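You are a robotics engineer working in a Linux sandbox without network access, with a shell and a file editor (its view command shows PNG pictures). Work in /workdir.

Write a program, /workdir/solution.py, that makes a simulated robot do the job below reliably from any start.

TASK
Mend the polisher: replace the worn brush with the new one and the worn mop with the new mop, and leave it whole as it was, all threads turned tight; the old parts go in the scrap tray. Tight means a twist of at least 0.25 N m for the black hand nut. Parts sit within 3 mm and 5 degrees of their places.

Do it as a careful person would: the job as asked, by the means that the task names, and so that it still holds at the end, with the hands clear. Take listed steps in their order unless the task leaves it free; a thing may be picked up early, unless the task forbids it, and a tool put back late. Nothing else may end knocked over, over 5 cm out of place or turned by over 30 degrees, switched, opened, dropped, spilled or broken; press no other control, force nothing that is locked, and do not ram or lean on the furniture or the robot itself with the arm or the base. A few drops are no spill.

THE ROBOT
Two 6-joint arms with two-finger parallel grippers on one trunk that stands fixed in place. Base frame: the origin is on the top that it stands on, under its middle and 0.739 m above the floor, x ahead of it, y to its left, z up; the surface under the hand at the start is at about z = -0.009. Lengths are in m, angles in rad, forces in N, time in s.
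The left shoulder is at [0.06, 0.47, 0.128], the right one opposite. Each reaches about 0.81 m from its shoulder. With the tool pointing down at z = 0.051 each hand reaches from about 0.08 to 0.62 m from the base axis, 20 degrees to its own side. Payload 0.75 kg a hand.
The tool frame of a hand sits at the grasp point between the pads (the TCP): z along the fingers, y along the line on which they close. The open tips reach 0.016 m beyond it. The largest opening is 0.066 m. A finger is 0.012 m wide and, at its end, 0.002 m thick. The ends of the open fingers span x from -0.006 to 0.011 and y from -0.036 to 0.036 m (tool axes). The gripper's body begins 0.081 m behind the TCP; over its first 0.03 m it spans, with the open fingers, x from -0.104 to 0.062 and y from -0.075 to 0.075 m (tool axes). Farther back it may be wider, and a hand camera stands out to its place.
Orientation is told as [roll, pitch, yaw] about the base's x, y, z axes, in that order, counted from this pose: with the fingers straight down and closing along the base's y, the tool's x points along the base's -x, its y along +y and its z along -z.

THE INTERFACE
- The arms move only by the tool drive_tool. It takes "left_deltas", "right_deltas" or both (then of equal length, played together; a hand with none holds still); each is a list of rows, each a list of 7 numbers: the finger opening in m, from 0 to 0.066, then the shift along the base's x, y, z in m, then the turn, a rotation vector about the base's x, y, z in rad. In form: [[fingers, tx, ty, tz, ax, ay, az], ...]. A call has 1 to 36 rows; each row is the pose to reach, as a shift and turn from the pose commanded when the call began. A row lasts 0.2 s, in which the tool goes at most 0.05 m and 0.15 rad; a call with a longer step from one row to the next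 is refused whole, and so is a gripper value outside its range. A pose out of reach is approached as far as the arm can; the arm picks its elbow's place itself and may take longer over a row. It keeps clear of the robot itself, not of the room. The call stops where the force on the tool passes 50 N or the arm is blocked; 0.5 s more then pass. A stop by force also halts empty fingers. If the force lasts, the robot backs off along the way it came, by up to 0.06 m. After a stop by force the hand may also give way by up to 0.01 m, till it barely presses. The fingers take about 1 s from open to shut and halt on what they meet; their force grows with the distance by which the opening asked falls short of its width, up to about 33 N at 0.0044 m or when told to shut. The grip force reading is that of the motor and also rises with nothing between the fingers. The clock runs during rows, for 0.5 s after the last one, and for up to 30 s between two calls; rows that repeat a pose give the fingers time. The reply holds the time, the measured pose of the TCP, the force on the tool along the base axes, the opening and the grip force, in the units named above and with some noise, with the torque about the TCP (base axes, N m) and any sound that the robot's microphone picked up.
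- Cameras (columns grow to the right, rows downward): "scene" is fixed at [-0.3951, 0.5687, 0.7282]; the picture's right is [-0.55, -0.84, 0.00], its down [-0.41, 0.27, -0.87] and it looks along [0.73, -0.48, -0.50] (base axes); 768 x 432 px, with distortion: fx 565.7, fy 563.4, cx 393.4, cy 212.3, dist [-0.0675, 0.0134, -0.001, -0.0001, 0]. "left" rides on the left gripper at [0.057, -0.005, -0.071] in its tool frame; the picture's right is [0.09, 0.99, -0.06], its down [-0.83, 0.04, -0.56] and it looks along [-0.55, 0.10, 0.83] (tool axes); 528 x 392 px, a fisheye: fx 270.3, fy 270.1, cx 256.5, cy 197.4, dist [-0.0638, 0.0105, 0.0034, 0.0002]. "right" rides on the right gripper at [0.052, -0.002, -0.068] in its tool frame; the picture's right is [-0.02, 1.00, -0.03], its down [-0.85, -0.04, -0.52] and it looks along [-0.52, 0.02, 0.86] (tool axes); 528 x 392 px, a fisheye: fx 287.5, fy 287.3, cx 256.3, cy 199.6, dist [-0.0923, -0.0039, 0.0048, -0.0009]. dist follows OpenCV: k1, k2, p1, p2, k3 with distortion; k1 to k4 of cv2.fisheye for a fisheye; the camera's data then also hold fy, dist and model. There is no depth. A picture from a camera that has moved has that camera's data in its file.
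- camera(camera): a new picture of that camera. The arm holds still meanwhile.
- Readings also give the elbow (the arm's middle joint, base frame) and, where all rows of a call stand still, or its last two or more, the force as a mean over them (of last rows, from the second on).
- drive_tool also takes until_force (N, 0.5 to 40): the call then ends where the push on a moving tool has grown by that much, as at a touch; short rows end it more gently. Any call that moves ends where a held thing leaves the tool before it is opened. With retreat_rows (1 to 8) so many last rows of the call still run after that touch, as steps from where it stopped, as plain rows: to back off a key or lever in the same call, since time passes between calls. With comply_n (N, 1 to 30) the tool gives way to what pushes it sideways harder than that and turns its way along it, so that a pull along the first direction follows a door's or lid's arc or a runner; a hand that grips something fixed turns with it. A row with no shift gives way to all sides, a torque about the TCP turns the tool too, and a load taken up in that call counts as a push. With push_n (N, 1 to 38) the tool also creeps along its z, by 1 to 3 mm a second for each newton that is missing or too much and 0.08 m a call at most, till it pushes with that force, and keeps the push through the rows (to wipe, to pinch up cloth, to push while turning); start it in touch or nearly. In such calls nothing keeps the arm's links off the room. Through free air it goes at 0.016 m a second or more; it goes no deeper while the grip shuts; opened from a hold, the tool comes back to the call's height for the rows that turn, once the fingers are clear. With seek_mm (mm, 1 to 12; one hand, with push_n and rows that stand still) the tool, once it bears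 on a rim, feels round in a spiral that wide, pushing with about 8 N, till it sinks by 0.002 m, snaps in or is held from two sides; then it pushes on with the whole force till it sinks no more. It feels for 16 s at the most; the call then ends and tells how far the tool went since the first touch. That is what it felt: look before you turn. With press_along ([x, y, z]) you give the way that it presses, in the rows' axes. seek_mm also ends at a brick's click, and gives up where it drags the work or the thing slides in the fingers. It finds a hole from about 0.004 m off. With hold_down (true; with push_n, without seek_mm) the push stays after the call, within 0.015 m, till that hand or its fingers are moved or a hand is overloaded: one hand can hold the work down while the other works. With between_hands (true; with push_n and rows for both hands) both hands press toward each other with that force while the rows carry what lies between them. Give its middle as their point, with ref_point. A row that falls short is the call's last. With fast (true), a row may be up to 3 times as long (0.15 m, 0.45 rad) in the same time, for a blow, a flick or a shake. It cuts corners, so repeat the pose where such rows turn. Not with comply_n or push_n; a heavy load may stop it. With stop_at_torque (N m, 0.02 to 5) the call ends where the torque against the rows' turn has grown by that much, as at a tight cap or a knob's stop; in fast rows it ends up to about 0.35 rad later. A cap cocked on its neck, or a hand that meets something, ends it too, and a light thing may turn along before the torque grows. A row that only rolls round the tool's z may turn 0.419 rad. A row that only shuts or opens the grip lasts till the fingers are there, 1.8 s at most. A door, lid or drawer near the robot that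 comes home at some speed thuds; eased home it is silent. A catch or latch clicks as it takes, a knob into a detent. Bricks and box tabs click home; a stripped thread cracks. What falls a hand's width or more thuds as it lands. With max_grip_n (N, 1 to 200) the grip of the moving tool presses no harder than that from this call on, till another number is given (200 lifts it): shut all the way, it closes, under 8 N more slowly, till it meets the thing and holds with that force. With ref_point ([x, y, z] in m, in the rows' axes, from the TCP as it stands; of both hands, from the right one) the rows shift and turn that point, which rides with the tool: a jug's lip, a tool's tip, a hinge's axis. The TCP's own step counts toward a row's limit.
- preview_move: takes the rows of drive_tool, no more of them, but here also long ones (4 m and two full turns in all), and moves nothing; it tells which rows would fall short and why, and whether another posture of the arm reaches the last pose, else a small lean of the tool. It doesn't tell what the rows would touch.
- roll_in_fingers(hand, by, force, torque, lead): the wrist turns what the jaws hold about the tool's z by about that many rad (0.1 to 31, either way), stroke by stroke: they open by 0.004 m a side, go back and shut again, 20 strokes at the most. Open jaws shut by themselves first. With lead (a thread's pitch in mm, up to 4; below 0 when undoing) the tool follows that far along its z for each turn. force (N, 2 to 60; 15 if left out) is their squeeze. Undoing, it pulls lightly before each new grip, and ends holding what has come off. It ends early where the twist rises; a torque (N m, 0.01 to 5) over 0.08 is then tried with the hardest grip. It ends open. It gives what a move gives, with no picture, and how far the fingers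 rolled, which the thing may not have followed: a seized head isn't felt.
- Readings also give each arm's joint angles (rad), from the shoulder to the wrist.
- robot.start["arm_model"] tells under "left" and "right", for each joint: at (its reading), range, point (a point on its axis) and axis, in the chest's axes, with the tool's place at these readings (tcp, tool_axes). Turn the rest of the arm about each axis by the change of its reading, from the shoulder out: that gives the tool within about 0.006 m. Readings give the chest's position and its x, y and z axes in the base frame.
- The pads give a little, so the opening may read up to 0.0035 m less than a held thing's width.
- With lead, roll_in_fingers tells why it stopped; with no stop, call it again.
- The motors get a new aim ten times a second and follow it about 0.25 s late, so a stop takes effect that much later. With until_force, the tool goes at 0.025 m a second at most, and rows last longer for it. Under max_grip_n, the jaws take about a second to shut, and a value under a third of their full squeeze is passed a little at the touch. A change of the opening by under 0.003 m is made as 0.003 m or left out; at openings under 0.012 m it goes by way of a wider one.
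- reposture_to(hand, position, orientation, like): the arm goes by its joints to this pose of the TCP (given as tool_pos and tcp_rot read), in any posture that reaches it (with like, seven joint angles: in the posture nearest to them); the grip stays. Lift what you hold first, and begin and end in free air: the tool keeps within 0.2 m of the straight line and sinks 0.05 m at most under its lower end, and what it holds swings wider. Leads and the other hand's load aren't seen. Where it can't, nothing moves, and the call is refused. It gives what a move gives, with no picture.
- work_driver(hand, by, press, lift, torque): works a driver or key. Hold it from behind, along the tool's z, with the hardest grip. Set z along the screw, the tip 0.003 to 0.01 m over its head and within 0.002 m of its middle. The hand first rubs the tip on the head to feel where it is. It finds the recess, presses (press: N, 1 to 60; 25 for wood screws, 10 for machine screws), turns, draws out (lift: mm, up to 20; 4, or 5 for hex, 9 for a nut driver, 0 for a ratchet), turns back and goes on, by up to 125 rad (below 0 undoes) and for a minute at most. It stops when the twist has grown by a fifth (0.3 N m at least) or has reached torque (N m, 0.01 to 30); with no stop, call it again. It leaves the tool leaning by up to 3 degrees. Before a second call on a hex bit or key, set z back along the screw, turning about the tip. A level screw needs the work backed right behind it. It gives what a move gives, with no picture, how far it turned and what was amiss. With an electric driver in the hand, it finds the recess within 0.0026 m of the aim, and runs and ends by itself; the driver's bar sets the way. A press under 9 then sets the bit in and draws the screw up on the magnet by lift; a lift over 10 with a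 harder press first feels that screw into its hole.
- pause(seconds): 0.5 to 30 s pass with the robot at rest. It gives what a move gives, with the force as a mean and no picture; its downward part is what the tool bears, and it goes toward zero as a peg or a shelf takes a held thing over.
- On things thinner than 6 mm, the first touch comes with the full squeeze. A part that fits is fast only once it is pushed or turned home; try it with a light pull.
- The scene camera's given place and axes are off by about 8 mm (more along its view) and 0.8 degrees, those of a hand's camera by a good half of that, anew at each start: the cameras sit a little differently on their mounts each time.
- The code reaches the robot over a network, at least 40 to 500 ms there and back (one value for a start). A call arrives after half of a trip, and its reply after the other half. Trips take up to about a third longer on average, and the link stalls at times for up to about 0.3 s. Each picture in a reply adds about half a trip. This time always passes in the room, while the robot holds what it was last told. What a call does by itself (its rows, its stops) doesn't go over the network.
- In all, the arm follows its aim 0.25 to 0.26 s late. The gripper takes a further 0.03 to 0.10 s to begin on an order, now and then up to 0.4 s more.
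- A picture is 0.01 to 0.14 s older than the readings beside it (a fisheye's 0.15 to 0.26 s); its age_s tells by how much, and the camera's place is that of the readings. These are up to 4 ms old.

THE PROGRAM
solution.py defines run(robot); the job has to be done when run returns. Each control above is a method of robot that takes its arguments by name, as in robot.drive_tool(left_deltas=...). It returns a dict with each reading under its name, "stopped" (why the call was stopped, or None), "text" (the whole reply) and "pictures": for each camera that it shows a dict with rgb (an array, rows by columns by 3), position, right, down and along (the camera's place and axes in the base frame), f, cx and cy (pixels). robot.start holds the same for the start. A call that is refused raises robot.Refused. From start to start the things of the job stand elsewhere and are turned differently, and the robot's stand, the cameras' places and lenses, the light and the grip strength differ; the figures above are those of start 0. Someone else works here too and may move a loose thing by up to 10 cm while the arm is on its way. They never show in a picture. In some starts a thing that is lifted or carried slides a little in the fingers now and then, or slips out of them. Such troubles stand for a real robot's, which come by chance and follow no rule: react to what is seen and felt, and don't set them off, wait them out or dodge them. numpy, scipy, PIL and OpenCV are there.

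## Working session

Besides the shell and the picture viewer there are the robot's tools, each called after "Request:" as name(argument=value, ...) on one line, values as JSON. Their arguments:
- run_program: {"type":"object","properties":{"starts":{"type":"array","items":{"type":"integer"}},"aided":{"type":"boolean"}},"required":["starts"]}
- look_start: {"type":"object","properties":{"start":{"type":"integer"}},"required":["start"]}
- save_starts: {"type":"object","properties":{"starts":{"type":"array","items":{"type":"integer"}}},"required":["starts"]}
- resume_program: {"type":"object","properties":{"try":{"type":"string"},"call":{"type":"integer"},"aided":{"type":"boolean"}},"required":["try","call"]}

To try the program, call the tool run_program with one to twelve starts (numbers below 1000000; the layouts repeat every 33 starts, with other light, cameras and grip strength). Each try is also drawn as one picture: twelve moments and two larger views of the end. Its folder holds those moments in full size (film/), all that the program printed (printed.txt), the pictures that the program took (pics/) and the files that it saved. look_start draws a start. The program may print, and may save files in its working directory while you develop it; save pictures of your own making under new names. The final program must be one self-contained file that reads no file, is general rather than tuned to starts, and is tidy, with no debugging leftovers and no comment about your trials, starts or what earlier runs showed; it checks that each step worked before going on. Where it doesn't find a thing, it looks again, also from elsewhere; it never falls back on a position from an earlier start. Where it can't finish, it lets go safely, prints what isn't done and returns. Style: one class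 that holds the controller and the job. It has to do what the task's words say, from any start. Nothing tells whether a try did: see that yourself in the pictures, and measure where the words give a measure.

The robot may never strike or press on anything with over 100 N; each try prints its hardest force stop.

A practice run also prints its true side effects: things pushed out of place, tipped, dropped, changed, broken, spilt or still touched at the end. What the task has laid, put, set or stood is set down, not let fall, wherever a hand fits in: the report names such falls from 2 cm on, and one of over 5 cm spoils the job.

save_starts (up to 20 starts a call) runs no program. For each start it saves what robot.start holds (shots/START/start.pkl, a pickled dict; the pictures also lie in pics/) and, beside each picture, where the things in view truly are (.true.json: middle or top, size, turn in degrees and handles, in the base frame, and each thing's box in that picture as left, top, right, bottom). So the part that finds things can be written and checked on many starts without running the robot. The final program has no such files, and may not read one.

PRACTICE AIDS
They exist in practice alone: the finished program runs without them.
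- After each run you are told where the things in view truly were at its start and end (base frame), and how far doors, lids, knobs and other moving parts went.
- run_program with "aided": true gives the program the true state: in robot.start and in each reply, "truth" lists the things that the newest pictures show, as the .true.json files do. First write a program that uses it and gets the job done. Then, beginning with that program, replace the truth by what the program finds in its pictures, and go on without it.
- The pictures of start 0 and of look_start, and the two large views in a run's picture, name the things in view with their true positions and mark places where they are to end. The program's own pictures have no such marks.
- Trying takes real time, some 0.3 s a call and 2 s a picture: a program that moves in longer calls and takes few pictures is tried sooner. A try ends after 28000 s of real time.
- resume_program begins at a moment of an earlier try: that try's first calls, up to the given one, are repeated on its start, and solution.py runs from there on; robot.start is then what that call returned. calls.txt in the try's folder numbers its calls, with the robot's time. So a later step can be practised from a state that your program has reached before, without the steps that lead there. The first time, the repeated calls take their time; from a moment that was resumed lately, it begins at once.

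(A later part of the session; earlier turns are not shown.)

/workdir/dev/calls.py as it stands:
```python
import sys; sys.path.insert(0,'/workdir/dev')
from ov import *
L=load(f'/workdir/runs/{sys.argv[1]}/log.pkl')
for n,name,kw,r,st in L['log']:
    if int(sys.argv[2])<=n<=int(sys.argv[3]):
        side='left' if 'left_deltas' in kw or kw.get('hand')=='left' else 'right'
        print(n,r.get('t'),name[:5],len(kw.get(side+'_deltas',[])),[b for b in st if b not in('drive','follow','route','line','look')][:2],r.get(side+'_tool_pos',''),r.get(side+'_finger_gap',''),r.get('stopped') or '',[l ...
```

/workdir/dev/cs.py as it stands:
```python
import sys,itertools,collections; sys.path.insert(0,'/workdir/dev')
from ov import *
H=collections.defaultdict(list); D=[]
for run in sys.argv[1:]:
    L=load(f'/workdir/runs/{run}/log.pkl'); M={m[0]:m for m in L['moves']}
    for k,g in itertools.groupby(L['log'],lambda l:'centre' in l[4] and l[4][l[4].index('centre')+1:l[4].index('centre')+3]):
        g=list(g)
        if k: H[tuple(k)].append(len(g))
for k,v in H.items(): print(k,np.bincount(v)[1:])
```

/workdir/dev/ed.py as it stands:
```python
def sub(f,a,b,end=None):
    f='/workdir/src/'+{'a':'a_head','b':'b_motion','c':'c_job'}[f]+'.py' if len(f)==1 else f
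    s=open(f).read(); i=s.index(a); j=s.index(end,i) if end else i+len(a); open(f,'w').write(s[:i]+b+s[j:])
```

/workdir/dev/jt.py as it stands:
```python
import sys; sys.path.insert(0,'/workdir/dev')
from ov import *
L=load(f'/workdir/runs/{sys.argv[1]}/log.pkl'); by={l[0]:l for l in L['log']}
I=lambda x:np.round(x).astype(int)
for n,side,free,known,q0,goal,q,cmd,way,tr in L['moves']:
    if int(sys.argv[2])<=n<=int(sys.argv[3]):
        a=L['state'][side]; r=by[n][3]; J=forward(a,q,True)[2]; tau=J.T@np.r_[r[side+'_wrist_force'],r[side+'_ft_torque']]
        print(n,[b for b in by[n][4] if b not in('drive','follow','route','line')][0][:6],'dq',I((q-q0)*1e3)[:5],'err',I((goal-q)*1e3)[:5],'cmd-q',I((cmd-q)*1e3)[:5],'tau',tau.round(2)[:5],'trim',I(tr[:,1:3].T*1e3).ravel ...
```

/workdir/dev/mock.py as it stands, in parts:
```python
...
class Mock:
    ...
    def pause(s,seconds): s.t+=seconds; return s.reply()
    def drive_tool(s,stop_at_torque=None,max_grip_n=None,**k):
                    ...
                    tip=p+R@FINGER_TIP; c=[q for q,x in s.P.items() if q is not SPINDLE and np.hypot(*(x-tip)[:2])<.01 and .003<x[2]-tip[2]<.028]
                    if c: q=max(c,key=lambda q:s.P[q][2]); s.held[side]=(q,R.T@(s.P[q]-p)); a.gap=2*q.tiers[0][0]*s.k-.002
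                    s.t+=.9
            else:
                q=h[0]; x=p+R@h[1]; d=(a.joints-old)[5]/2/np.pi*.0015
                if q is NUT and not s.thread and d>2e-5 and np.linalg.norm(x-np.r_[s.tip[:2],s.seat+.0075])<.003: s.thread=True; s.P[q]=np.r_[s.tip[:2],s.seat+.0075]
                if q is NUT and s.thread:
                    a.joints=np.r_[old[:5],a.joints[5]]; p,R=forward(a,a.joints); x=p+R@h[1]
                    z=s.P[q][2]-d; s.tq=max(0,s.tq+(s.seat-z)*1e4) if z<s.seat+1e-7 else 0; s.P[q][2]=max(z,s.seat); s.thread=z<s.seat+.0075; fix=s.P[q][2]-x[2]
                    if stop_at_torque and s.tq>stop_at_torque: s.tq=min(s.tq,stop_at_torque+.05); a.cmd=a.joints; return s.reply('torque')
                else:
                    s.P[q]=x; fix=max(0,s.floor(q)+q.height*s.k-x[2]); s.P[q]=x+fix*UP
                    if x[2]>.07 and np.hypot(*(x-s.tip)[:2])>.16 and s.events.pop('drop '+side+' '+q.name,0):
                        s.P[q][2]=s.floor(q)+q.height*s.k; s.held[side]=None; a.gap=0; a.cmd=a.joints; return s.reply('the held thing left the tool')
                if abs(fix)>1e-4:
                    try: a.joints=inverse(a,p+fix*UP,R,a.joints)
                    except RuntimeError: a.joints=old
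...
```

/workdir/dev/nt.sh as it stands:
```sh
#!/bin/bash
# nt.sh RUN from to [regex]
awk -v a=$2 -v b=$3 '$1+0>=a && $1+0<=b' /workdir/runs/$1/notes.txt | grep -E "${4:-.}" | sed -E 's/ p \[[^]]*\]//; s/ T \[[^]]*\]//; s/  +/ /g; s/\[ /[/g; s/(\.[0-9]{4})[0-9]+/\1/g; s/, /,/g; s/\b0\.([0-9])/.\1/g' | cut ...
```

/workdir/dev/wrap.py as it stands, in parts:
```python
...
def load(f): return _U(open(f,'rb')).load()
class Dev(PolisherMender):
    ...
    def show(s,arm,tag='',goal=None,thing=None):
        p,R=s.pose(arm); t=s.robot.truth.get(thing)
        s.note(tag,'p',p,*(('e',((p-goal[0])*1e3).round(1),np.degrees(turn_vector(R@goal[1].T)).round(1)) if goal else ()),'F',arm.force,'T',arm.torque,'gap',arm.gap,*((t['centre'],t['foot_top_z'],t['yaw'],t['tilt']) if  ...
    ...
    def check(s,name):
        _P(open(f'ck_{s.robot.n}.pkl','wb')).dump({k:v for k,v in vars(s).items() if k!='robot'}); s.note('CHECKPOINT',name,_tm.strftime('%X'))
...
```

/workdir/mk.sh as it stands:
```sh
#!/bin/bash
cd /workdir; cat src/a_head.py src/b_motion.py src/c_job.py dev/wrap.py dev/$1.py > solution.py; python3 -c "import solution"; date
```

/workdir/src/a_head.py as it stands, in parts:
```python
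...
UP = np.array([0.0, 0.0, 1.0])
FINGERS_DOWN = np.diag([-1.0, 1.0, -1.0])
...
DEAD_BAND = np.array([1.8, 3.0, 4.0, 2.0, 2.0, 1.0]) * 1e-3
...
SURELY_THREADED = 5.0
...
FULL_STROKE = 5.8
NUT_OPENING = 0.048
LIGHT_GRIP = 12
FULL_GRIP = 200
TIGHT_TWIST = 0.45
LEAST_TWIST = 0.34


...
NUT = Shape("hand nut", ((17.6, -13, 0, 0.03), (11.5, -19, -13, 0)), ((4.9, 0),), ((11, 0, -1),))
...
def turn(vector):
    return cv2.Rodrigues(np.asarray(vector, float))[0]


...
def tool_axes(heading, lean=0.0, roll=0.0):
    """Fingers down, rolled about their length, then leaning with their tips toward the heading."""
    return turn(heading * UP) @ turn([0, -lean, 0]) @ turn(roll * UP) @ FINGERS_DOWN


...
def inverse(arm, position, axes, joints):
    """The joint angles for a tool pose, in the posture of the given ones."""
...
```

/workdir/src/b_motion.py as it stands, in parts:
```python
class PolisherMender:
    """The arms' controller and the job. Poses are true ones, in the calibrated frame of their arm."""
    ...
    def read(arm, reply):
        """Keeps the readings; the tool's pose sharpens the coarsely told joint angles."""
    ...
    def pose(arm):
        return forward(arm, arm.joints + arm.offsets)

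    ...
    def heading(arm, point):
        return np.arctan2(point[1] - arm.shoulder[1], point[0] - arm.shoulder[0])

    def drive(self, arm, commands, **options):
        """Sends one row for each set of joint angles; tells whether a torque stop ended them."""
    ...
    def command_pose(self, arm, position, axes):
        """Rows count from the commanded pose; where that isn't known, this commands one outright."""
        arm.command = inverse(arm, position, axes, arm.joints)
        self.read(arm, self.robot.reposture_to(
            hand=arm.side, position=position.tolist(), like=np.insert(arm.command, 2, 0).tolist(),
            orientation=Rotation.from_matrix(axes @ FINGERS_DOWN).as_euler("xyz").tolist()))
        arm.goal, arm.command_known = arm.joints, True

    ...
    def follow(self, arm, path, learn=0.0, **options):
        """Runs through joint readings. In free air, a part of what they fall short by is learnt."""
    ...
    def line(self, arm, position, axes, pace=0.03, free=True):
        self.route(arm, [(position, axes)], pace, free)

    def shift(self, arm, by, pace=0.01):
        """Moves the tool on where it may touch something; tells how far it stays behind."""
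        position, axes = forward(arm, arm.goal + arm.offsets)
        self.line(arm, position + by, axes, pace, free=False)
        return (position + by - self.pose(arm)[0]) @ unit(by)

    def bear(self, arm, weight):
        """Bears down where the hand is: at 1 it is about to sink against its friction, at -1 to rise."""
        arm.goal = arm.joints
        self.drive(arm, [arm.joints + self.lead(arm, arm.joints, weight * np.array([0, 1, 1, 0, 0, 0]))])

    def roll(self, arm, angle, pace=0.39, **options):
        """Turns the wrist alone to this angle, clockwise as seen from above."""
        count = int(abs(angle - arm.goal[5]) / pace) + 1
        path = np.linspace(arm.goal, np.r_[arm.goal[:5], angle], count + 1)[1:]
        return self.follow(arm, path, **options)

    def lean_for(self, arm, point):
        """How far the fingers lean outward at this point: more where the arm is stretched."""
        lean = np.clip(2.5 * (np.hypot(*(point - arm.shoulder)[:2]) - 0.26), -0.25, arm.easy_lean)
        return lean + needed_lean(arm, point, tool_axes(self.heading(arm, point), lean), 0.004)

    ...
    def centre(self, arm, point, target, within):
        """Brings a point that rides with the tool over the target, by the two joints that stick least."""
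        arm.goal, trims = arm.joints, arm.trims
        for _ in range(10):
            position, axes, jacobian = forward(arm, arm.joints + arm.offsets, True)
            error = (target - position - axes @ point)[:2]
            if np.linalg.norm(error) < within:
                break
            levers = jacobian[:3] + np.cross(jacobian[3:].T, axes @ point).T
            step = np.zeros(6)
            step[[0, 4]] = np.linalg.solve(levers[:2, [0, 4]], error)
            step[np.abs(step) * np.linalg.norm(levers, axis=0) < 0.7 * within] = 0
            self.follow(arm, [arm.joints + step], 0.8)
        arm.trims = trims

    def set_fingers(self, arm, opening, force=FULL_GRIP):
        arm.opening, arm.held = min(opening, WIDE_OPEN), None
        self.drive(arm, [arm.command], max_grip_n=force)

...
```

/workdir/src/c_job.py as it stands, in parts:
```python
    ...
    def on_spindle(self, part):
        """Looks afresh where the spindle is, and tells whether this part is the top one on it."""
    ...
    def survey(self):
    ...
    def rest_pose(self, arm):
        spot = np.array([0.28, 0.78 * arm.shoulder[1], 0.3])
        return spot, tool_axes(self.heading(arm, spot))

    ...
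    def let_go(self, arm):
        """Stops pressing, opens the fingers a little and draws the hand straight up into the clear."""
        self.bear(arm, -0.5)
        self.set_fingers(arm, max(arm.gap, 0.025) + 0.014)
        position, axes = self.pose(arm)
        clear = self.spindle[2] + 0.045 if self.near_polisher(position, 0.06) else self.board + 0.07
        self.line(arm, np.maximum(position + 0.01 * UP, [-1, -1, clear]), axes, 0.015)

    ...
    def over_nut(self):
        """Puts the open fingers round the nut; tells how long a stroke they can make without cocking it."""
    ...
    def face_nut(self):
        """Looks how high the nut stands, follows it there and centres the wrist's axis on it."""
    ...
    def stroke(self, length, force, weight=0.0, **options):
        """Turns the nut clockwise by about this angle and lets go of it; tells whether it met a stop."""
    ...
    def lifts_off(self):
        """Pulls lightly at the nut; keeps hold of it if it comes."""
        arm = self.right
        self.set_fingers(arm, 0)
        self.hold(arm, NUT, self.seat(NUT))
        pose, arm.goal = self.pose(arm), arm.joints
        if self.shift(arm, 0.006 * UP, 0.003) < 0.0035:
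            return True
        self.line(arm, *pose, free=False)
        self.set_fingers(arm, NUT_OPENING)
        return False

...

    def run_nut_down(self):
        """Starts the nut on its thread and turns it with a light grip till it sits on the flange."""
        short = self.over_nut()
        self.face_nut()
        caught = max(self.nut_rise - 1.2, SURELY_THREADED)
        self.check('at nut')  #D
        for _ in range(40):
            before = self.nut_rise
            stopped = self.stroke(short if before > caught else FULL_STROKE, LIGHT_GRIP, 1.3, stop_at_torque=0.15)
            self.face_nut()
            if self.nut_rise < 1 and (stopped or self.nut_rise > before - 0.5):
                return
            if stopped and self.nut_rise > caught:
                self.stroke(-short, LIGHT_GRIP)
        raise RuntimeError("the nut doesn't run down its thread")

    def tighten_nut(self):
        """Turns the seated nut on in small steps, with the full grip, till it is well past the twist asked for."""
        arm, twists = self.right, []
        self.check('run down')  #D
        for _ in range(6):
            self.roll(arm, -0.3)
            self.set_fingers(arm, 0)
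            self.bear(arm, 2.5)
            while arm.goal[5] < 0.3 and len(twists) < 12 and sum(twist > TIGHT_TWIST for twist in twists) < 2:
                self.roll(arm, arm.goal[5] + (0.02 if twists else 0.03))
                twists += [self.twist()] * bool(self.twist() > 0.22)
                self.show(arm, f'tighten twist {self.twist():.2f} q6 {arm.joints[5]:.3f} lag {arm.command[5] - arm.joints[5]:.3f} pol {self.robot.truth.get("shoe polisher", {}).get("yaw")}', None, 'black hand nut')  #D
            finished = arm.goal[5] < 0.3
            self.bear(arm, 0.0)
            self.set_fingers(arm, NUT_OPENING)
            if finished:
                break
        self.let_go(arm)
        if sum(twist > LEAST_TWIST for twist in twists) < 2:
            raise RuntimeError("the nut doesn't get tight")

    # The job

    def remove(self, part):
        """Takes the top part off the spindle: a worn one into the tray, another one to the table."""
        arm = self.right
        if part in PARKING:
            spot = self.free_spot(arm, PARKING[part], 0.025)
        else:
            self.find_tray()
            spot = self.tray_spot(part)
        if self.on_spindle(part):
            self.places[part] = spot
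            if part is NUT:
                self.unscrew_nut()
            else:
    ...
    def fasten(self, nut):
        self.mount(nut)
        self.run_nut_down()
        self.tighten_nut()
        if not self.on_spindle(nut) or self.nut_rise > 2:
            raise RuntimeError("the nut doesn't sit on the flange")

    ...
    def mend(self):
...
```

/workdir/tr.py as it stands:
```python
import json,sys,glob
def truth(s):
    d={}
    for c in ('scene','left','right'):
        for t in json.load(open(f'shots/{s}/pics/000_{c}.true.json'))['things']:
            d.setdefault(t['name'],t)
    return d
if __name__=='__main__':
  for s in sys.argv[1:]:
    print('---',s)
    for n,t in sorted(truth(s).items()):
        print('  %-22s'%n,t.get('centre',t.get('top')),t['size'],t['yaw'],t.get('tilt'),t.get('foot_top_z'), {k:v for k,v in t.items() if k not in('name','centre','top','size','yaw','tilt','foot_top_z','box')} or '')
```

```bash
cd /workdir && cat dev/ed.py && python3 - <<'E'
import sys; sys.path.insert(0,'dev')
from ed import sub
sub('b','''        arm.goal, trims = arm.joints, arm.trims
        for _ in range(10):''','''        way = np.zeros(6)
        for _ in range(10):''')
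sub('b','''            self.follow(arm, [arm.joints + step], 0.8)
        arm.trims = trims
''','''            before, way = way, np.where(step, np.sign(step), way)
            self.drive(arm, [arm.command + 0.8 * step + 0.7 * DEAD_BAND * (way - before)] * 2)
        arm.goal = arm.joints
''')
sub('c','''        pose, arm.goal = self.pose(arm), arm.joints
        if self.shift(arm, 0.006 * UP, 0.003) < 0.0035:
            return True
        self.line(arm, *pose, free=False)
''','''        self.bear(arm, -1.0)
        if self.shift(arm, 0.006 * UP, 0.003) < 0.0035:
            return True
        self.bear(arm, 0.3)
''')
s=open('src/c_job.py').read()
a=s.index('    def run_nut_down'); b=s.index('    # The job')
s=s[:a]+'''    def tighten_nut(self):
        """Turns the nut on in small steps with the full grip; tells the twist that it reached."""
        arm, twists = self.right, [0.0]
        self.set_fingers(arm, 0)
        self.bear(arm, 3.0)
        for steps in range(12):
            self.roll(arm, arm.goal[5] + 0.02)
            twists.append(self.twist())
            twist = np.mean(twists[-2:])
            self.show(arm, f'tighten twist {self.twist():.2f} q6 {arm.joints[5]:.3f} lag {arm.command[5] - arm.joints[5]:.3f} pol {self.robot.truth.get("shoe polisher", {}).get("yaw")}', None, 'black hand nut')  #D
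            if twist > TIGHT_TWIST or (steps > 2 and twist < SEATED_TWIST):
                break
        self.bear(arm, 0.0)
        self.set_fingers(arm, NUT_OPENING)
        self.face_nut()
        return twist

    def run_nut_down(self):
        """Starts the nut on its thread and turns it with a light grip till it sits firmly on the flange."""
        short = self.over_nut()
        self.face_nut()
        caught = max(self.nut_rise - 1.2, SURELY_THREADED)
        self.check('at nut')  #D
        for _ in range(40):
            before = self.nut_rise
            stopped = self.stroke(short if before > caught else FULL_STROKE, LIGHT_GRIP, 1.3, stop_at_torque=0.15)
            self.face_nut()
            halted = stopped or self.nut_rise > before - 0.5
            if halted and self.nut_rise < 1.5 and self.tighten_nut() > SEATED_TWIST:
                return
            if stopped and self.nut_rise > caught:
                self.stroke(-short, LIGHT_GRIP)
        raise RuntimeError("the nut doesn't run down its thread")

'''+s[b:]
s=s.replace('''        self.tighten_nut()
        if not self.on_spindle(nut)''','''        if self.tighten_nut() < LEAST_TWIST:
            raise RuntimeError("the nut doesn't get tight")
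        self.let_go(self.right)
        if not self.on_spindle(nut)''')
open('src/c_job.py','w').write(s)
sub('a','''TIGHT_TWIST = 0.45
LEAST_TWIST = 0.34
''','''SEATED_TWIST = 0.25
LEAST_TWIST = 0.43
TIGHT_TWIST = 0.52
''')
E
cat > dev/x9.py <<'E'
RESUME=None
def experiment(m):
    m.mend()
    if NUT in m.mounted:
        arm=m.right; m.on_spindle(NUT); m.over_nut(); m.face_nut(); m.roll(arm,-.3); m.set_fingers(arm,0); m.bear(arm,4)
        for _ in range(24):
            m.roll(arm,arm.goal[5]+.035); m.show(arm, f'more twist {m.twist():.2f} q6 {arm.joints[5]:.3f} lag {arm.command[5] - arm.joints[5]:.3f} pol {m.robot.truth.get("shoe polisher", {}).get("yaw")}', None, 'black hand nut')
E
./mk.sh x7; python3 dev/mock.py 17; ./mk.sh x9
```

```text
def sub(f,a,b,end=None):
    f='/workdir/src/'+{'a':'a_head','b':'b_motion','c':'c_job'}[f]+'.py' if len(f)==1 else f
    s=open(f).read(); i=s.index(a); j=s.index(end,i) if end else i+len(a); open(f,'w').write(s[:i]+b+s[j:])
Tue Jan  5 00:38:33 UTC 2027
Trouble: the nut doesn't run down its thread.
Trouble: the nut doesn't run down its thread.
Trouble: the nut doesn't run down its thread.
Trouble: the nut doesn't run down its thread.
Not done: screw the hand nut on tight.
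17 t 4565 pics 431 elbow -0.509 on: ['flange', 'hand nut', 'new brush', 'new mop'] rise 0.0 cpu 64
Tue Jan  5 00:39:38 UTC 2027
```

```bash
cd /workdir && sed -i 's/(s.seat-z)\*1e4/(s.seat-z)*3e4/' dev/mock.py && ./mk.sh x7 && python3 dev/mock.py 17; ./mk.sh x9
```

```text
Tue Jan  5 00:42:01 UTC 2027
The polisher is mended.
17 t 879 pics 121 elbow -0.509 on: ['flange', 'hand nut', 'new brush', 'new mop'] rise 0.0 cpu 30
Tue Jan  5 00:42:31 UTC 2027
```

Request:
run_program(starts=[1,2], aided=true)

```text
start 1: the program ran to its end; ended at 1044 s after 697 calls; force stops 0; side effects: bp nut is still touched; picture: runs/020_start1/film.png
truly, at the start (base frame, m): black disc brush middle [0.375, -0.036, 0.099], turned -91.0 degrees; new brush middle [0.292, 0.317, 0.022], turned 133.0 degrees; new mop middle [0.218, 0.175, 0.015], turned 38.0 degrees; steel flange middle [0.375, -0.036, 0.181], turned -91.0 degrees; black hand nut middle [0.375, -0.036, 0.196], turned -91.0 degrees; worn brush middle [0.375, -0.036, 0.131], turned -91.0 degrees; worn mop middle [0.375, -0.036, 0.161], turned -91.0 degrees; scrap top [0.338, -0.331, 0.01], turned 86.0 degrees; scrap tray middle [0.338, -0.331, 0.021], turned 86.0 degrees
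truly, at the end (base frame, m): black disc brush middle [0.376, -0.036, 0.099], turned -92.0 degrees; new brush middle [0.375, -0.036, 0.131], turned 56.0 degrees; new mop middle [0.376, -0.036, 0.161], turned -11.0 degrees; steel flange middle [0.375, -0.036, 0.181], turned -91.0 degrees; black hand nut middle [0.375, -0.036, 0.196], turned -73.0 degrees; worn brush middle [0.291, -0.328, 0.026], turned -115.0 degrees; worn mop middle [0.397, -0.338, 0.025], turned -124.0 degrees; scrap top [0.338, -0.331, 0.01], turned 86.0 degrees; shoe polisher middle [0.375, -0.036, 0.103], turned -91.0 degrees; polisher work board middle [0.355, -0.017, 0.002], turned -94.0 degrees; scrap tray middle [0.338, -0.331, 0.021], turned 86.0 degrees; polisher leaflet middle [0.637, 0.282, 0.13], turned -96.0 degrees
The polisher is mended.

start 2: the program ran to its end; ended at 1049 s after 699 calls; force stops 0; side effects: bp nut is still touched; picture: runs/020_start2/film.png
truly, at the start (base frame, m): black disc brush middle [0.353, -0.103, 0.092], turned -95.0 degrees; new brush middle [0.358, 0.103, 0.016], turned -99.0 degrees; new mop middle [0.233, 0.201, 0.01], turned 104.0 degrees; steel flange middle [0.353, -0.103, 0.173], turned -95.0 degrees; black hand nut middle [0.353, -0.103, 0.19], turned -85.0 degrees; worn brush middle [0.353, -0.103, 0.124], turned -95.0 degrees; worn mop middle [0.353, -0.103, 0.153], turned -95.0 degrees; scrap top [0.312, -0.375, 0.004], turned 94.0 degrees; shoe polisher middle [0.353, -0.103, 0.096], turned -95.0 degrees; scrap tray middle [0.312, -0.375, 0.013], turned 94.0 degrees; polisher work board middle [0.344, -0.102, -0.005], turned -95.0 degrees
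truly, at the end (base frame, m): black disc brush middle [0.354, -0.103, 0.092], turned -95.0 degrees; new brush middle [0.354, -0.103, 0.124], turned -161.0 degrees; new mop middle [0.353, -0.103, 0.153], turned 48.0 degrees; steel flange middle [0.354, -0.103, 0.173], turned -106.0 degrees; black hand nut middle [0.353, -0.103, 0.188], turned -115.0 degrees; worn brush middle [0.259, -0.384, 0.02], turned -126.0 degrees; worn mop middle [0.366, -0.373, 0.018], turned -129.0 degrees; scrap top [0.312, -0.375, 0.004], turned 94.0 degrees; shoe polisher middle [0.353, -0.103, 0.096], turned -96.0 degrees; polisher work board middle [0.344, -0.102, -0.005], turned -95.0 degrees; scrap tray middle [0.312, -0.375, 0.013], turned 94.0 degrees; polisher leaflet middle [0.639, 0.195, 0.123], turned -96.0 degrees
The polisher is mended.
```

```bash
cd /workdir; cat > dev/tw.sh <<'E'
#!/bin/bash
for r in "$@"; do echo -n "$r: "; grep -E " (tighten|more) " /workdir/runs/$r/notes.txt | awk '{if($1!=p+1) printf " | %s %s yaw%d:",$1,substr($3,1,1),$(NF-1); p=$1; printf " %d",$5*100+.5; y=$(NF-1); pol=$11} END{print " -> yaw",y,"pol",pol}'; done
E
chmod +x dev/tw.sh; dev/tw.sh 020_start1 020_start2; python3 dev/cs.py 020_start1 020_start2; for r in 020_start1 020_start2; do python3 dev/calls.py $r 0 999 | grep -v "\[\]$" | grep -v camer | cut -c1-250 | tail -8; n=$(grep -m1 " up p" runs/$r/notes.txt | cut -d' ' -f1); dev/nt.sh $r 0 $n 'stroke|up' | cut -c1-140; done
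```

```text
020_start1:  | 625 t yaw-58: 23 41 58 71 | 635 t yaw-59: 23 41 53 63 | 674 m yaw-59: 32 65 84 89 95 99 96 96 94 99 85 48 55 59 63 69 84 84 99 106 114 113 121 117 -> yaw -73.0 pol -91.0
020_start2:  | 619 t yaw-88: 19 30 43 44 48 50 56 | 632 t yaw-93: 20 38 49 55 58 | 676 m yaw-95: 33 54 61 65 69 74 80 83 90 92 88 74 73 68 69 52 50 63 70 83 94 99 110 117 -> yaw -115.0 pol -96.0
('face_nut', 'unscrew_nut') [6 2 2]
('reach_down', 'grasp') [5 4]
('reach_down', 'slide_on') [3 3 1]
('reach_down', 'over_nut') [2 2]
('face_nut', 'run_nut_down') [ 3 12]
('face_nut', 'tighten_nut') [1]
('face_nut', 'experiment') [0 1]
614 943.2 drive 16 ['roll', 'stroke'] [0.3742, -0.0365, 0.2037] 0.0322 stopped in row 8 (right hand): the torque grew by the amount asked; the commanded pose is now the measured one ['stopped in row 8 (right hand): the torque grew by the amount asked
67 101.2 stroke -.45 twist -.07 q6 -.22 rise -1.0 pol -91.0 F [-7.5 -11. 7.8] gap .0325 [.375,-.036,.196] [.187,.205] -66.0 0
72 112.5 stroke -5.80 twist -.06 q6 -2.90 rise -1.0 pol -91.0 F [-12.8 -17.6 -6.1] gap .032 [.375,-.036,.197] [.188,.206] -100.0 0
79 127.1 stroke -5.80 twist -.07 q6 -2.90 rise .8 pol -91.0 F [5.5 6.9 6.4] gap .033 [.375,-.036,.198] [.189,.207] -129.0 0
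85 140.8 stroke -5.80 twist -.06 q6 -2.90 rise 2.3 pol -91.0 F [-12. -17.3 -11.1] gap .033 [.375,-.036,.2] [.191,.209] -156.0 0
93 156.2 stroke -5.80 twist -.00 q6 -2.90 rise 3.6 pol -91.0 F [12.6 15.8 12.3] gap .033 [.375,-.036,.201] [.192,.21] 168.0 0
103 172.9 stroke -2.40 twist -.06 q6 -1.20 rise 4.9 pol -91.0 F [-11.6 -16.8 -2.8] gap .032 [.375,-.036,.202] [.193,.211] -56.0 0
112 186.6 stroke -2.40 twist .01 q6 -1.20 rise 5.5 pol -91.0 F [10.6 15.5 12.4] gap .0317 [.375,-.036,.202] [.193,.211] 83.0 0
123 203.0 stroke -2.40 twist .02 q6 -1.20 rise 6.1 pol -91.0 F [-10.1 -14.1 -11.1] gap .0309 [.375,-.036,.203] [.194,.212] -135.0 0
138 223.3 stroke -2.40 twist -.01 q6 -1.20 rise 6.5 pol -91.0 F [1.3 3.4 -.9] gap .0325 [.375,-.036,.205] [.195,.214] 7.0 1
151 242.5 stroke -2.40 twist -.43 q6 -1.15 rise 7.2 pol -91.0 F [11.4 17.2 12.9] gap .032 [.376,-.036,.203] [.194,.212] 10.0 0
160 253.2 up e [.3 .2 .5] [.3 -.2 -0. ] F [-12.1 -17.2 -9. ] gap .0317 [.376,-.036,.219] [.209,.228] 10.0 1
609 937.5 drive 16 ['roll', 'stroke'] [0.3514, -0.0955, 0.1913] 0.0327 stopped in row 16 (right hand): the torque grew by the amount asked; the commanded pose is now the measured one ['stopped in row 16 (right hand): the torque grew by the amount ask
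70 105.7 stroke -.45 twist -.05 q6 -.22 rise 1.2 pol -95.0 F [1.3 3.3 19.1] gap .0323 [.353,-.103,.191] [.182,.199] -59.0 0
75 116.7 stroke -5.80 twist -.03 q6 -2.90 rise 1.2 pol -95.0 F [-.8 0. 1.9] gap .0331 [.354,-.103,.192] [.183,.201] -88.0 0
81 130.2 stroke -5.80 twist -.03 q6 -2.90 rise 2.6 pol -95.0 F [-5. -5.2 .4] gap .0323 [.354,-.103,.193] [.184,.202] -115.0 0
87 142.7 stroke -5.01 twist -.08 q6 -2.50 rise 3.8 pol -95.0 F [2.4 3.1 4.8] gap .0327 [.354,-.103,.194] [.185,.203] 171.0 0
93 153.7 stroke -2.40 twist -.04 q6 -1.20 rise 5.0 pol -95.0 F [-2.6 -2.8 .3] gap .0323 [.354,-.103,.195] [.186,.204] -52.0 0
105 171.5 stroke -2.40 twist .03 q6 -1.20 rise 5.9 pol -95.0 F [-2.4 -3.3 -.2] gap .0315 [.354,-.103,.195] [.186,.204] 85.0 0
116 187.6 stroke -2.40 twist -.03 q6 -1.20 rise 6.2 pol -95.0 F [-2.4 -1.6 2.5] gap .0315 [.354,-.103,.196] [.187,.205] -134.0 0
128 205.4 stroke -2.40 twist -.04 q6 -1.20 rise 6.7 pol -95.0 F [-6.7 -9. -.6] gap .0319 [.354,-.103,.196] [.188,.205] 6.0 0
139 221.7 stroke -2.40 twist -.03 q6 -1.20 rise 7.3 pol -95.0 F [-3. -4. -.4] gap .0327 [.354,-.103,.197] [.188,.206] 143.0 1
148 232.6 up e [.3 .7 -.5] [-.2 .1 0. ] F [-8.4 -10.4 -7. ] gap .0323 [.355,-.102,.211] [.202,.22] 143.0 0
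```

```bash
cd /workdir && cat > dev/lo.py <<'E'
import sys; sys.path.insert(0,'/workdir/dev')
from ov import *
for run in sys.argv[1:]:
    L=load(f'/workdir/runs/{run}/log.pkl'); out=[]; prev=None
    for n,name,kw,r,st in L['log']:
        if name=='camera': continue
        if 'lifts_off' in st and 'shift' in st: out.append('%d:%.1f/%d'%(n,1e3*(r['right_tool_pos'][2]-prev['right_tool_pos'][2]),r['right_wrist_force'][2]-.6*r['right_wrist_force'][1]))
        prev=r
    print(run,*out)
E
python3 dev/lo.py 019_start0 019_start17 019_start22 019_start8 020_start1 020_start2; python3 dev/jt.py 020_start1 138 160 | cut -c1-120; python3 - <<'E'
import sys; sys.path.insert(0,'/workdir/dev')
from ov import *
L=load('/workdir/runs/020_start1/log.pkl')
for n,name,kw,r,st in L['log']:
    if 136<=n<=160 and name!='camera':
        t=[x for x in r['truth'] if x['name']=='black hand nut']; print(n,r['right_tool_pos'][2],r['right_finger_gap'],*[(x['centre'][2],x['yaw'],x['tilt']) for x in t],end=' ; ')
E
```

```text
019_start0 125:0.0/-6 148:0.0/-2 158:-0.2/-7 179:-0.2/-3 190:0.2/0 201:9.6/1
019_start17 141:0.1/0 153:0.0/-4 165:0.1/0 176:0.0/-5 188:0.1/-3 199:0.0/-3 210:0.0/0 224:-0.1/-2 234:0.1/-2 245:0.0/0 258:8.9/0
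019_start22 115:0.0/1 125:0.1/3 136:0.1/2 148:0.0/1 159:0.3/3 172:2.3/-4 186:3.1/0
019_start8 132:-0.1/6 145:-0.4/6 160:-0.1/5 173:-0.2/6 186:-0.2/6 198:-0.1/8 211:3.6/1
020_start1 118:0.0/-5 133:0.0/-4 146:1.2/-3 159:3.2/0
020_start2 100:-0.1/-5 111:-0.2/-1 123:-0.2/-2 134:-0.1/-2 147:4.5/1
138 roll dq [ 5 -1 -6  2  2] err [-2 -3 -2 -1  6] cmd-q [ -2 -21 -15  -1   6] tau [ 0.49  0.59 -0.26  0.21 -0.88] trim [
140 roll dq [  0   2  14  -3 -12] err [-2 -4 -4  2  8] cmd-q [ -2 -21 -17   2   8] tau [-0.07 -2.08 -3.84 -0.1  -3.8 ] t
142 shift dq [ -1  -3 -12   2  -2] err [ 1 -4 11 -2  0] cmd-q [ -1 -34  -6   0  -2] tau [ 0.02  2.81  2.07 -0.09  0.75] 
146 shift dq [ 0 -8 10  0 -7] err [ -1 -12   6   0  -7] cmd-q [ -1 -41  -1   0  -9] tau [-0.3  -0.23 -1.92 -0.01 -2.5 ] 
149 roll dq [ 0  1  0  0 -2] err [ 0  2 10  2 -3] cmd-q [  0 -15  -3   2  -3] tau [0.13 1.36 1.78 0.1  1.51] trim [-5 -3
151 roll dq [  5  -6  18   7 -18] err [ -5  11 -10  -4  13] cmd-q [ -5  -7 -24  -4  13] tau [-0.03 -4.61 -5.25  0.24 -3.
153 roll dq [ 0  2 -3 -4 -2] err [-1  2 14  1 -4] cmd-q [ -1 -15   0   1  -4] tau [-0.21 -2.47 -2.24  0.04 -1.28] trim [
155 shift dq [  0 -24  91   1 -61] err [  0 -11   9  -1  -4] cmd-q [ -1 -40   2   0  -6] tau [-0.   -2.09 -5.07 -0.05 -5
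159 shift dq [  0   4 -19   0  15] err [  0  14 -24   0  20] cmd-q [  0   4 -38   0  19] tau [ 0.01  2.82  4.48 -0.06  3
160 draw_u dq [  0  21 -68   0  40] err [ 0 -1  3  0  0] cmd-q [  0 -10 -11   0  -1] tau [-0.13  2.5   4.17 -0.02  4.05]
136 0.2102 0.0478 (0.203, -135.0, 0) ; 137 0.2074 0.0325 (0.203, -131.0, 0) ; 138 0.2095 0.0325 (0.205, 7.0, 1) ; 139 0.2135 0.0484 (0.203, 8.0, 0) ; 140 0.2086 0.0484 (0.203, 8.0, 0) ; 142 0.2137 0.0484 (0.203, 8.0, 0) ; 143 0.2179 0.0484 (0.203, 8.0, 0) ; 144 0.2159 0.0322 (0.203, 7.0, 0) ; 145 0.216 0.0322 (0.203, 7.0, 0) ; 146 0.2172 0.0322 (0.204, 7.0, 0) ; 147 0.221 0.0322 (0.208, 7.0, 1) ; 148 0.2217 0.0484 (0.203, 8.0, 0) ; 149 0.2213 0.0484 (0.203, 8.0, 0) ; 150 0.2219 0.033 (0.203, 8.0, 0) ; 151 0.2199 0.032 (0.203, 10.0, 0) ; 152 0.2224 0.0481 (0.203, 10.0, 0) ; 153 0.2223 0.0481 (0.203, 10.0, 0) ; 155 0.2097 0.0481 (0.203, 10.0, 0) ; 156 0.2098 0.0481 (0.203, 10.0, 0) ; 157 0.2109 0.0317 (0.204, 10.0, 0) ; 158 0.214 0.0317 (0.207, 10.0, 1) ; 159 0.2172 0.0317 (0.21, 10.0, 1) ; 160 0.2258 0.0317 (0.219, 10.0, 1) ; 
```

```bash
cd /workdir && cat > dev/jc.py <<'E'
# joints and reconstructed command per call
import sys; sys.path.insert(0,'/workdir/dev')
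from ov import *
def track(run,side='right'):
    L=load(f'/workdir/runs/{run}/log.pkl'); a=L['state'][side]; cmd=None; out=[]
    for n,name,kw,r,st in L['log']:
        if name=='camera': continue
        PolisherMender.read(a,r)
        if name=='reposture_to' and kw['hand']==side: cmd=(np.array(kw['position']),Rotation.from_euler('xyz',kw['orientation']).as_matrix()@FINGERS_DOWN)
        elif side+'_deltas' in kw: row=np.array(kw[side+'_deltas'][-1]); cmd=(cmd[0]+row[1:4],turn(row[4:])@cmd[1])
        else: continue
        try: qc=inverse(a,*cmd,a.joints)
        except RuntimeError: qc=a.joints*np.nan
        out.append(SimpleNamespace(n=n,by=[b for b in st if b not in('drive','follow','route','line')][0],q=a.joints,qc=qc,r=r,cmd=cmd,rows=len(kw.get(side+'_deltas',[])),st=st))
    return a,out
if __name__=='__main__':
    a,out=track(sys.argv[1]); I=lambda x:np.round(x*1e3).astype(int)
    for o,p in zip(out[1:],out):
        if int(sys.argv[2])<=o.n<=int(sys.argv[3]): print(o.n,o.by[:7].ljust(7),o.rows,'%.1f'%(o.r['t']-p.r['t']),'dcmd',I(o.qc-p.qc)[[1,2,4,5]],'dq',I(o.q-p.q)[[1,2,4]],'lag',I(o.qc-o.q)[[1,2,4]],'z %.1f'%(o.r['right_tool_pos'][2]*1e3),'gap',o.r['right_finger_gap'],'q3 %.2f'%o.q[2])
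E
python3 dev/jc.py 020_start1 124 160; python3 - <<'E'
import pickle,numpy as np
s=pickle.load(open('/workdir/shots/1/start.pkl','rb')); m=s['arm_model']['right']; print(m['point'][6],m['axis'][6],m['tcp'],m['tool_axes'])
E
```

```text
124 set_fin 1 1.2 dcmd [0 0 0 0] dq [ 0  3 -9] lag [-33 -12   7] z 204.2 gap 0.0481 q3 0.45
125 roll    5 1.8 dcmd [   0    0    0 1207] dq [-4 -9 11] lag [-29  -3  -4] z 209.0 gap 0.0481 q3 0.44
127 shift   2 1.6 dcmd [-23  28 -22   0] dq [ -4  12 -13] lag [-48  12 -13] z 207.8 gap 0.0481 q3 0.45
128 centre  2 1.2 dcmd [0 0 7 0] dq [-7  9  0] lag [-40   3  -5] z 209.3 gap 0.0481 q3 0.46
129 centre  2 1.2 dcmd [0 0 0 0] dq [0 0 0] lag [-40   3  -5] z 209.3 gap 0.0481 q3 0.46
130 centre  2 1.2 dcmd [0 0 0 0] dq [ -9  17 -11] lag [-31 -14   7] z 209.5 gap 0.0481 q3 0.48
131 set_fin 1 1.2 dcmd [0 0 0 0] dq [ 0 -7  7] lag [-31  -7   0] z 211.6 gap 0.032 q3 0.47
132 bear    1 1.0 dcmd [ 1 -7  0  1] dq [-2  3 -3] lag [-28 -17   3] z 211.6 gap 0.032 q3 0.48
133 shift   3 1.4 dcmd [-9  5 -5  0] dq [ 4 -8  6] lag [-42  -5  -8] z 211.6 gap 0.032 q3 0.47
134 bear    1 1.0 dcmd [24 -9  8  0] dq [  6 -11   7] lag [-23  -3  -7] z 211.6 gap 0.032 q3 0.46
135 set_fin 1 1.2 dcmd [0 0 0 0] dq [  2  14 -15] lag [-25 -17   8] z 206.6 gap 0.0478 q3 0.47
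136 roll    5 1.8 dcmd [   0    0    0 1200] dq [ -1 -11   6] lag [-24  -6   2] z 210.2 gap 0.0478 q3 0.46
137 set_fin 1 2.1 dcmd [0 0 0 0] dq [-3 15 -6] lag [-21 -21   8] z 207.4 gap 0.0325 q3 0.48
138 roll    8 2.4 dcmd [    0     0     0 -2407] dq [-1 -6  2] lag [-21 -15   6] z 209.5 gap 0.0325 q3 0.47
139 set_fin 1 1.2 dcmd [0 0 0 0] dq [ -1 -12   9] lag [-19  -3  -4] z 213.5 gap 0.0484 q3 0.46
140 roll    5 1.8 dcmd [   0    0    0 1207] dq [  2  14 -12] lag [-21 -17   8] z 208.6 gap 0.0484 q3 0.47
142 shift   2 1.6 dcmd [-15  -2 -12   0] dq [ -3 -12  -2] lag [-34  -6  -2] z 213.7 gap 0.0484 q3 0.46
143 centre  2 1.2 dcmd [ 0  0 12  0] dq [ -1 -12  21] lag [-32   6 -11] z 217.9 gap 0.0484 q3 0.45
144 set_fin 1 1.6 dcmd [0 0 0 0] dq [ 1  5 -9] lag [-34   1  -2] z 215.9 gap 0.0322 q3 0.45
145 bear    1 0.9 dcmd [  4 -15   2  -2] dq [-1  2 -3] lag [-29 -16   3] z 216.0 gap 0.0322 q3 0.45
146 shift   3 1.5 dcmd [-20  26 -20   0] dq [-8 10 -7] lag [-41  -1  -9] z 217.2 gap 0.0322 q3 0.46
147 bear    1 1.0 dcmd [ 24 -12   9   1] dq [-3 -7  3] lag [-15  -6  -3] z 221.0 gap 0.0322 q3 0.46
148 set_fin 1 1.6 dcmd [0 0 0 0] dq [ 0 -3  2] lag [-15  -3  -5] z 221.7 gap 0.0484 q3 0.45
149 roll    5 1.8 dcmd [   0    0    0 1201] dq [ 1  0 -2] lag [-15  -3  -3] z 221.3 gap 0.0484 q3 0.45
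150 set_fin 1 2.2 dcmd [0 0 0 0] dq [-3  2  2] lag [-13  -5  -5] z 221.9 gap 0.033 q3 0.46
151 roll    8 2.8 dcmd [    0     0     0 -2407] dq [ -6  18 -18] lag [ -7 -24  13] z 219.9 gap 0.032 q3 0.47
152 set_fin 1 1.2 dcmd [0 0 0 0] dq [  7 -21  18] lag [-14  -3  -5] z 222.4 gap 0.0481 q3 0.45
153 roll    5 1.8 dcmd [   0    0    0 1207] dq [ 2 -3 -2] lag [-15   0  -4] z 222.3 gap 0.0481 q3 0.45
155 shift   2 1.6 dcmd [-49  93 -64   0] dq [-24  91 -61] lag [-40   2  -6] z 209.7 gap 0.0481 q3 0.54
156 centre  2 1.2 dcmd [0 0 8 0] dq [-7 12 -2] lag [-33  -9   4] z 209.8 gap 0.0481 q3 0.55
157 set_fin 1 1.4 dcmd [0 0 0 0] dq [-2 -1  5] lag [-32  -8  -1] z 210.9 gap 0.0317 q3 0.55
158 bear    1 0.9 dcmd [ 2 -6  1 -2] dq [  1 -13   2] lag [-31  -1  -2] z 214.0 gap 0.0317 q3 0.54
159 shift   3 1.4 dcmd [ 39 -56  36   0] dq [  4 -19  15] lag [  4 -38  19] z 217.2 gap 0.0317 q3 0.52
160 draw_up 2 1.2 dcmd [  6 -41  21   0] dq [ 21 -68  40] lag [-10 -11  -1] z 225.8 gap 0.0317 q3 0.45
[0.3015, -0.47, 0.2913] [-0.0142, -0.0018, -0.9999] [0.3003, -0.4702, 0.1963] [[-0.9999, -0.0026, 0.0134], [-0.0026, 1.0, -0.0018], [-0.0134, -0.0018, -0.9999]]
```

```bash
cd /workdir && cat > dev/jit.py <<'E'
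import sys; sys.path.insert(0,'/workdir/dev')
from jc import *
R=[]
for k,run in enumerate(sys.argv[1:]):
    a,out=track(run)
    for o,p in zip(out[1:],out):
        if np.abs(o.qc-p.qc)[:5].max()<2e-4 and min(o.r['right_finger_gap'],p.r['right_finger_gap'])>.045:
            R.append((o.qc[2],abs(o.q-p.q)[2]*1e3,abs(o.r['right_tool_pos'][2]-p.r['right_tool_pos'][2])*1e3,k,o.q[1],o.q[4]))
R=np.array(R); E=[.3,.45,.48,.52,.55,.58,.62,.66,.7,.8,.9,1.2,1.6,3]
for lo,hi in zip(E,E[1:]):
    r=R[(R[:,0]>=lo)&(R[:,0]<hi)]
    if len(r): print(lo,len(r),'dq3',np.percentile(r[:,1],[25,50,75,95]).round(),'dz',np.percentile(r[:,2],[25,50,75,95]).round(1),np.bincount(r[:,3].astype(int)),'q5 %.2f %.2f'%(r[:,5].min(),r[:,5].max()))
E
python3 dev/jit.py 019_start0 019_start17 019_start22 019_start8 020_start1 020_start2 018_start6
```

```text
0.3 38 dq3 [ 2. 11. 29. 55.] dz [0.7 2.4 5.5 9.3] [17 10  4  3  4] q5 1.78 2.14
0.45 43 dq3 [ 3. 11. 18. 25.] dz [0.5 2.1 4.3 6.9] [20 10  4  3  6] q5 1.74 2.04
0.48 73 dq3 [ 4.  8. 15. 33.] dz [1.  1.9 4.1 9.4] [ 6 42  7 16  2] q5 1.69 2.01
0.52 156 dq3 [ 3.  8. 14. 26.] dz [0.4 1.2 2.7 6.2] [30 31 37 35 23] q5 1.52 2.00
0.55 49 dq3 [ 2.  7. 10. 20.] dz [0.3 1.2 2.2 3.7] [ 5 13 13  6 12] q5 1.64 1.98
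0.58 58 dq3 [ 2.  5.  9. 18.] dz [0.6 1.4 2.3 4.9] [11  6 12 12 17] q5 1.65 1.94
0.62 22 dq3 [ 0.  2.  7. 13.] dz [0.4 0.9 1.6 3. ] [ 2  0  3  5 12] q5 1.68 1.91
0.66 14 dq3 [ 1.  6.  9. 17.] dz [0.2 0.4 1.2 3.1] [ 0  0  0  2  0  0 12] q5 1.66 1.93
0.7 23 dq3 [ 2.  4.  9. 16.] dz [0.3 0.8 1.8 3.5] [ 0  0  0  8  0  0 15] q5 1.61 1.92
0.8 2 dq3 [2. 3. 3. 4.] dz [0.3 0.4 0.4 0.4] [0 0 0 0 0 0 2] q5 1.77 1.77
0.9 124 dq3 [0. 2. 4. 9.] dz [0.1 0.3 1.  2.5] [ 0  0  0  0  0 76 48] q5 1.40 1.76
1.2 45 dq3 [0. 0. 2. 4.] dz [0.1 0.5 2.  2.6] [ 6  6  6 12  6  6  3] q5 1.21 1.64
1.6 209 dq3 [0. 0. 2. 5.] dz [0.  0.2 0.5 1.4] [29 35 27 37 27 27 27] q5 1.00 1.80
```

```bash
cd /workdir && cat > dev/x10.py <<'E'
RESUME=None
def experiment(m):
    arm=m.right
    for a in (m.left,m.right): m.command_pose(a,*m.rest_pose(a))
    def rep(tag):
        print(tag,((arm.command-arm.joints)*1e3).round().astype(int)[[1,2,4]].tolist(),'%.1f'%(m.pose(arm)[0][2]*1e3),int(arm.force[1]),end=' | ')
    spot=np.array([.36,-.02,.28])
    m.line(arm,spot,tool_axes(m.heading(arm,spot),m.lean_for(arm,spot))); print(arm.joints); rep('at')
    for k in range(10): m.read(arm,m.robot.pause(seconds=.5+.03*k)); rep('p')
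    print()
    for k in range(8): m.drive(arm,[arm.command]); rep('d')
    print()
    for k in range(6): m.set_fingers(arm,.035+.02*(k%2)); rep('f')
    print()
    for k in range(4):
        m.roll(arm,.8*(-1)**k); rep('r')
        for j in range(2): m.read(arm,m.robot.pause(seconds=.5)); rep('p')
    print()
    for k in range(4):
        m.shift(arm,.004*(-1)**(k//2)*UP); rep('s')
        for j in range(2): m.read(arm,m.robot.pause(seconds=.5)); rep('p')
E
./mk.sh x10
```

```text
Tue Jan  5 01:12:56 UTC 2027
```

Request:
run_program(starts=[1], aided=true)

```text
start 1: the program ran to its end; ended at 71 s after 51 calls; force stops 0; side effects: none; picture: runs/021_start1/film.png
truly, at the start (base frame, m): black disc brush middle [0.375, -0.036, 0.099], turned -91.0 degrees; new brush middle [0.292, 0.317, 0.022], turned 133.0 degrees; new mop middle [0.218, 0.175, 0.015], turned 38.0 degrees; steel flange middle [0.375, -0.036, 0.181], turned -91.0 degrees; black hand nut middle [0.375, -0.036, 0.196], turned -91.0 degrees; worn brush middle [0.375, -0.036, 0.131], turned -91.0 degrees; worn mop middle [0.375, -0.036, 0.161], turned -91.0 degrees; scrap top [0.338, -0.331, 0.01], turned 86.0 degrees; scrap tray middle [0.338, -0.331, 0.021], turned 86.0 degrees
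truly, at the end (base frame, m): black disc brush middle [0.375, -0.036, 0.099], turned -91.0 degrees; new brush middle [0.292, 0.317, 0.022], turned 133.0 degrees; new mop middle [0.218, 0.175, 0.015], turned 38.0 degrees; steel flange middle [0.375, -0.036, 0.181], turned -91.0 degrees; black hand nut middle [0.375, -0.036, 0.196], turned -91.0 degrees; worn brush middle [0.375, -0.036, 0.131], turned -91.0 degrees; worn mop middle [0.375, -0.036, 0.161], turned -91.0 degrees; scrap top [0.338, -0.331, 0.01], turned 86.0 degrees; shoe polisher middle [0.375, -0.036, 0.103], turned -91.0 degrees; polisher work board middle [0.355, -0.017, 0.002], turned -94.0 degrees; scrap tray middle [0.338, -0.331, 0.021], turned 86.0 degrees; polisher leaflet middle [0.637, 0.282, 0.13], turned -96.0 degrees
[ 0.9847  0.5894  0.5356 -0.0017  1.74   -0.0022]
at [-12, -3, -7] 281.3 -16 | p [-12, -2, -7] 281.5 -16 | p [-12, -2, -7] 281.5 -16 | p [-12, -2, -7] 281.5 -16 | p [-12, -2, -7] 281.5 -15 | p [-12, -2, -7] 281.5 -16 | p [-12, -2, -7] 281.5 -16 | p [-12, -2, -7] 281.5 -16 | p [-12, -2, -7] 281.5 -16 | p [-12, -2, -7] 281.5 -16 | p [-12, -2, -7] 281.5 -16 | 
d [-12, -2, -7] 281.5 -17 | d [-12, -2, -7] 281.5 -16 | d [-12, -2, -7] 281.5 -16 | d [-12, -2, -7] 281.5 -16 | d [-12, -2, -7] 281.5 -16 | d [-12, -2, -7] 281.5 -17 | d [-12, -2, -7] 281.5 -17 | d [-12, -2, -7] 281.5 -16 | 
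f [-12, -2, -7] 281.5 -12 | f [-15, -7, -1] 278.7 12 | f [-15, -7, -1] 278.7 12 | f [-15, -13, 5] 277.3 8 | f [-15, -13, 5] 277.3 8 | f [-15, -17, 11] 275.8 8 | 
r [-15, -18, 5] 275.7 3 | p [-15, -18, 5] 275.7 3 | p [-15, -18, 5] 275.7 2 | r [-15, -6, -5] 279.2 -8 | p [-15, -6, -5] 279.2 -7 | p [-15, -6, -5] 279.2 -7 | r [-16, -16, 5] 275.8 13 | p [-16, -18, 7] 275.3 5 | p [-16, -18, 7] 275.3 4 | r [-16, -11, 0] 277.3 -1 | p [-16, -11, 0] 277.3 -2 | p [-16, -11, 0] 277.3 -2 | 
s [-6, -17, 1] 285.3 -16 | p [-6, -17, 1] 285.3 -16 | p [-6, -17, 1] 285.3 -16 | s [-17, 4, -12] 289.7 -15 | p [-16, 4, -12] 289.7 -16 | p [-16, 4, -12] 289.7 -16 | s [-32, -8, 1] 280.7 21 | p [-32, -9, 1] 280.5 21 | p [-32, -9, 1] 280.5 21 | s [-30, -15, 4] 276.0 21 | p [-30, -15, 4] 276.0 21 | p [-30, -15, 4] 276.0 21 |
```

```bash
cd /workdir && cat > dev/x10.py <<'E'
RESUME=None
def experiment(m):
    arm=m.right; m.survey(); m.on_spindle(NUT); m.over_nut(); m.face_nut()
    def rep(tag):
        t=m.robot.truth; print(tag,'%.1f'%((m.pose(arm)[0][2]-z)*1e3),t['steel flange']['centre'][2],int(t['steel flange']['yaw']),int(arm.force[2]-.6*arm.force[1]),'%.2f'%m.twist(),end=' | ')
    m.set_fingers(arm,0); z=m.pose(arm)[0][2]; m.bear(arm,0); rep('g')
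    for k in range(14): m.roll(arm,arm.goal[5]+.04); rep('r')
    m.set_fingers(arm,NUT_OPENING); m.face_nut(); print()
    m.set_fingers(arm,0); z=m.pose(arm)[0][2]; rep('g'); m.bear(arm,-1); rep('b')
    for k in range(8):
        m.shift(arm,.004*UP); rep(4*k+4)
        if m.pose(arm)[0][2]>z+.006: break
E
./mk.sh x10
```

```text
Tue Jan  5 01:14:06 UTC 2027
```

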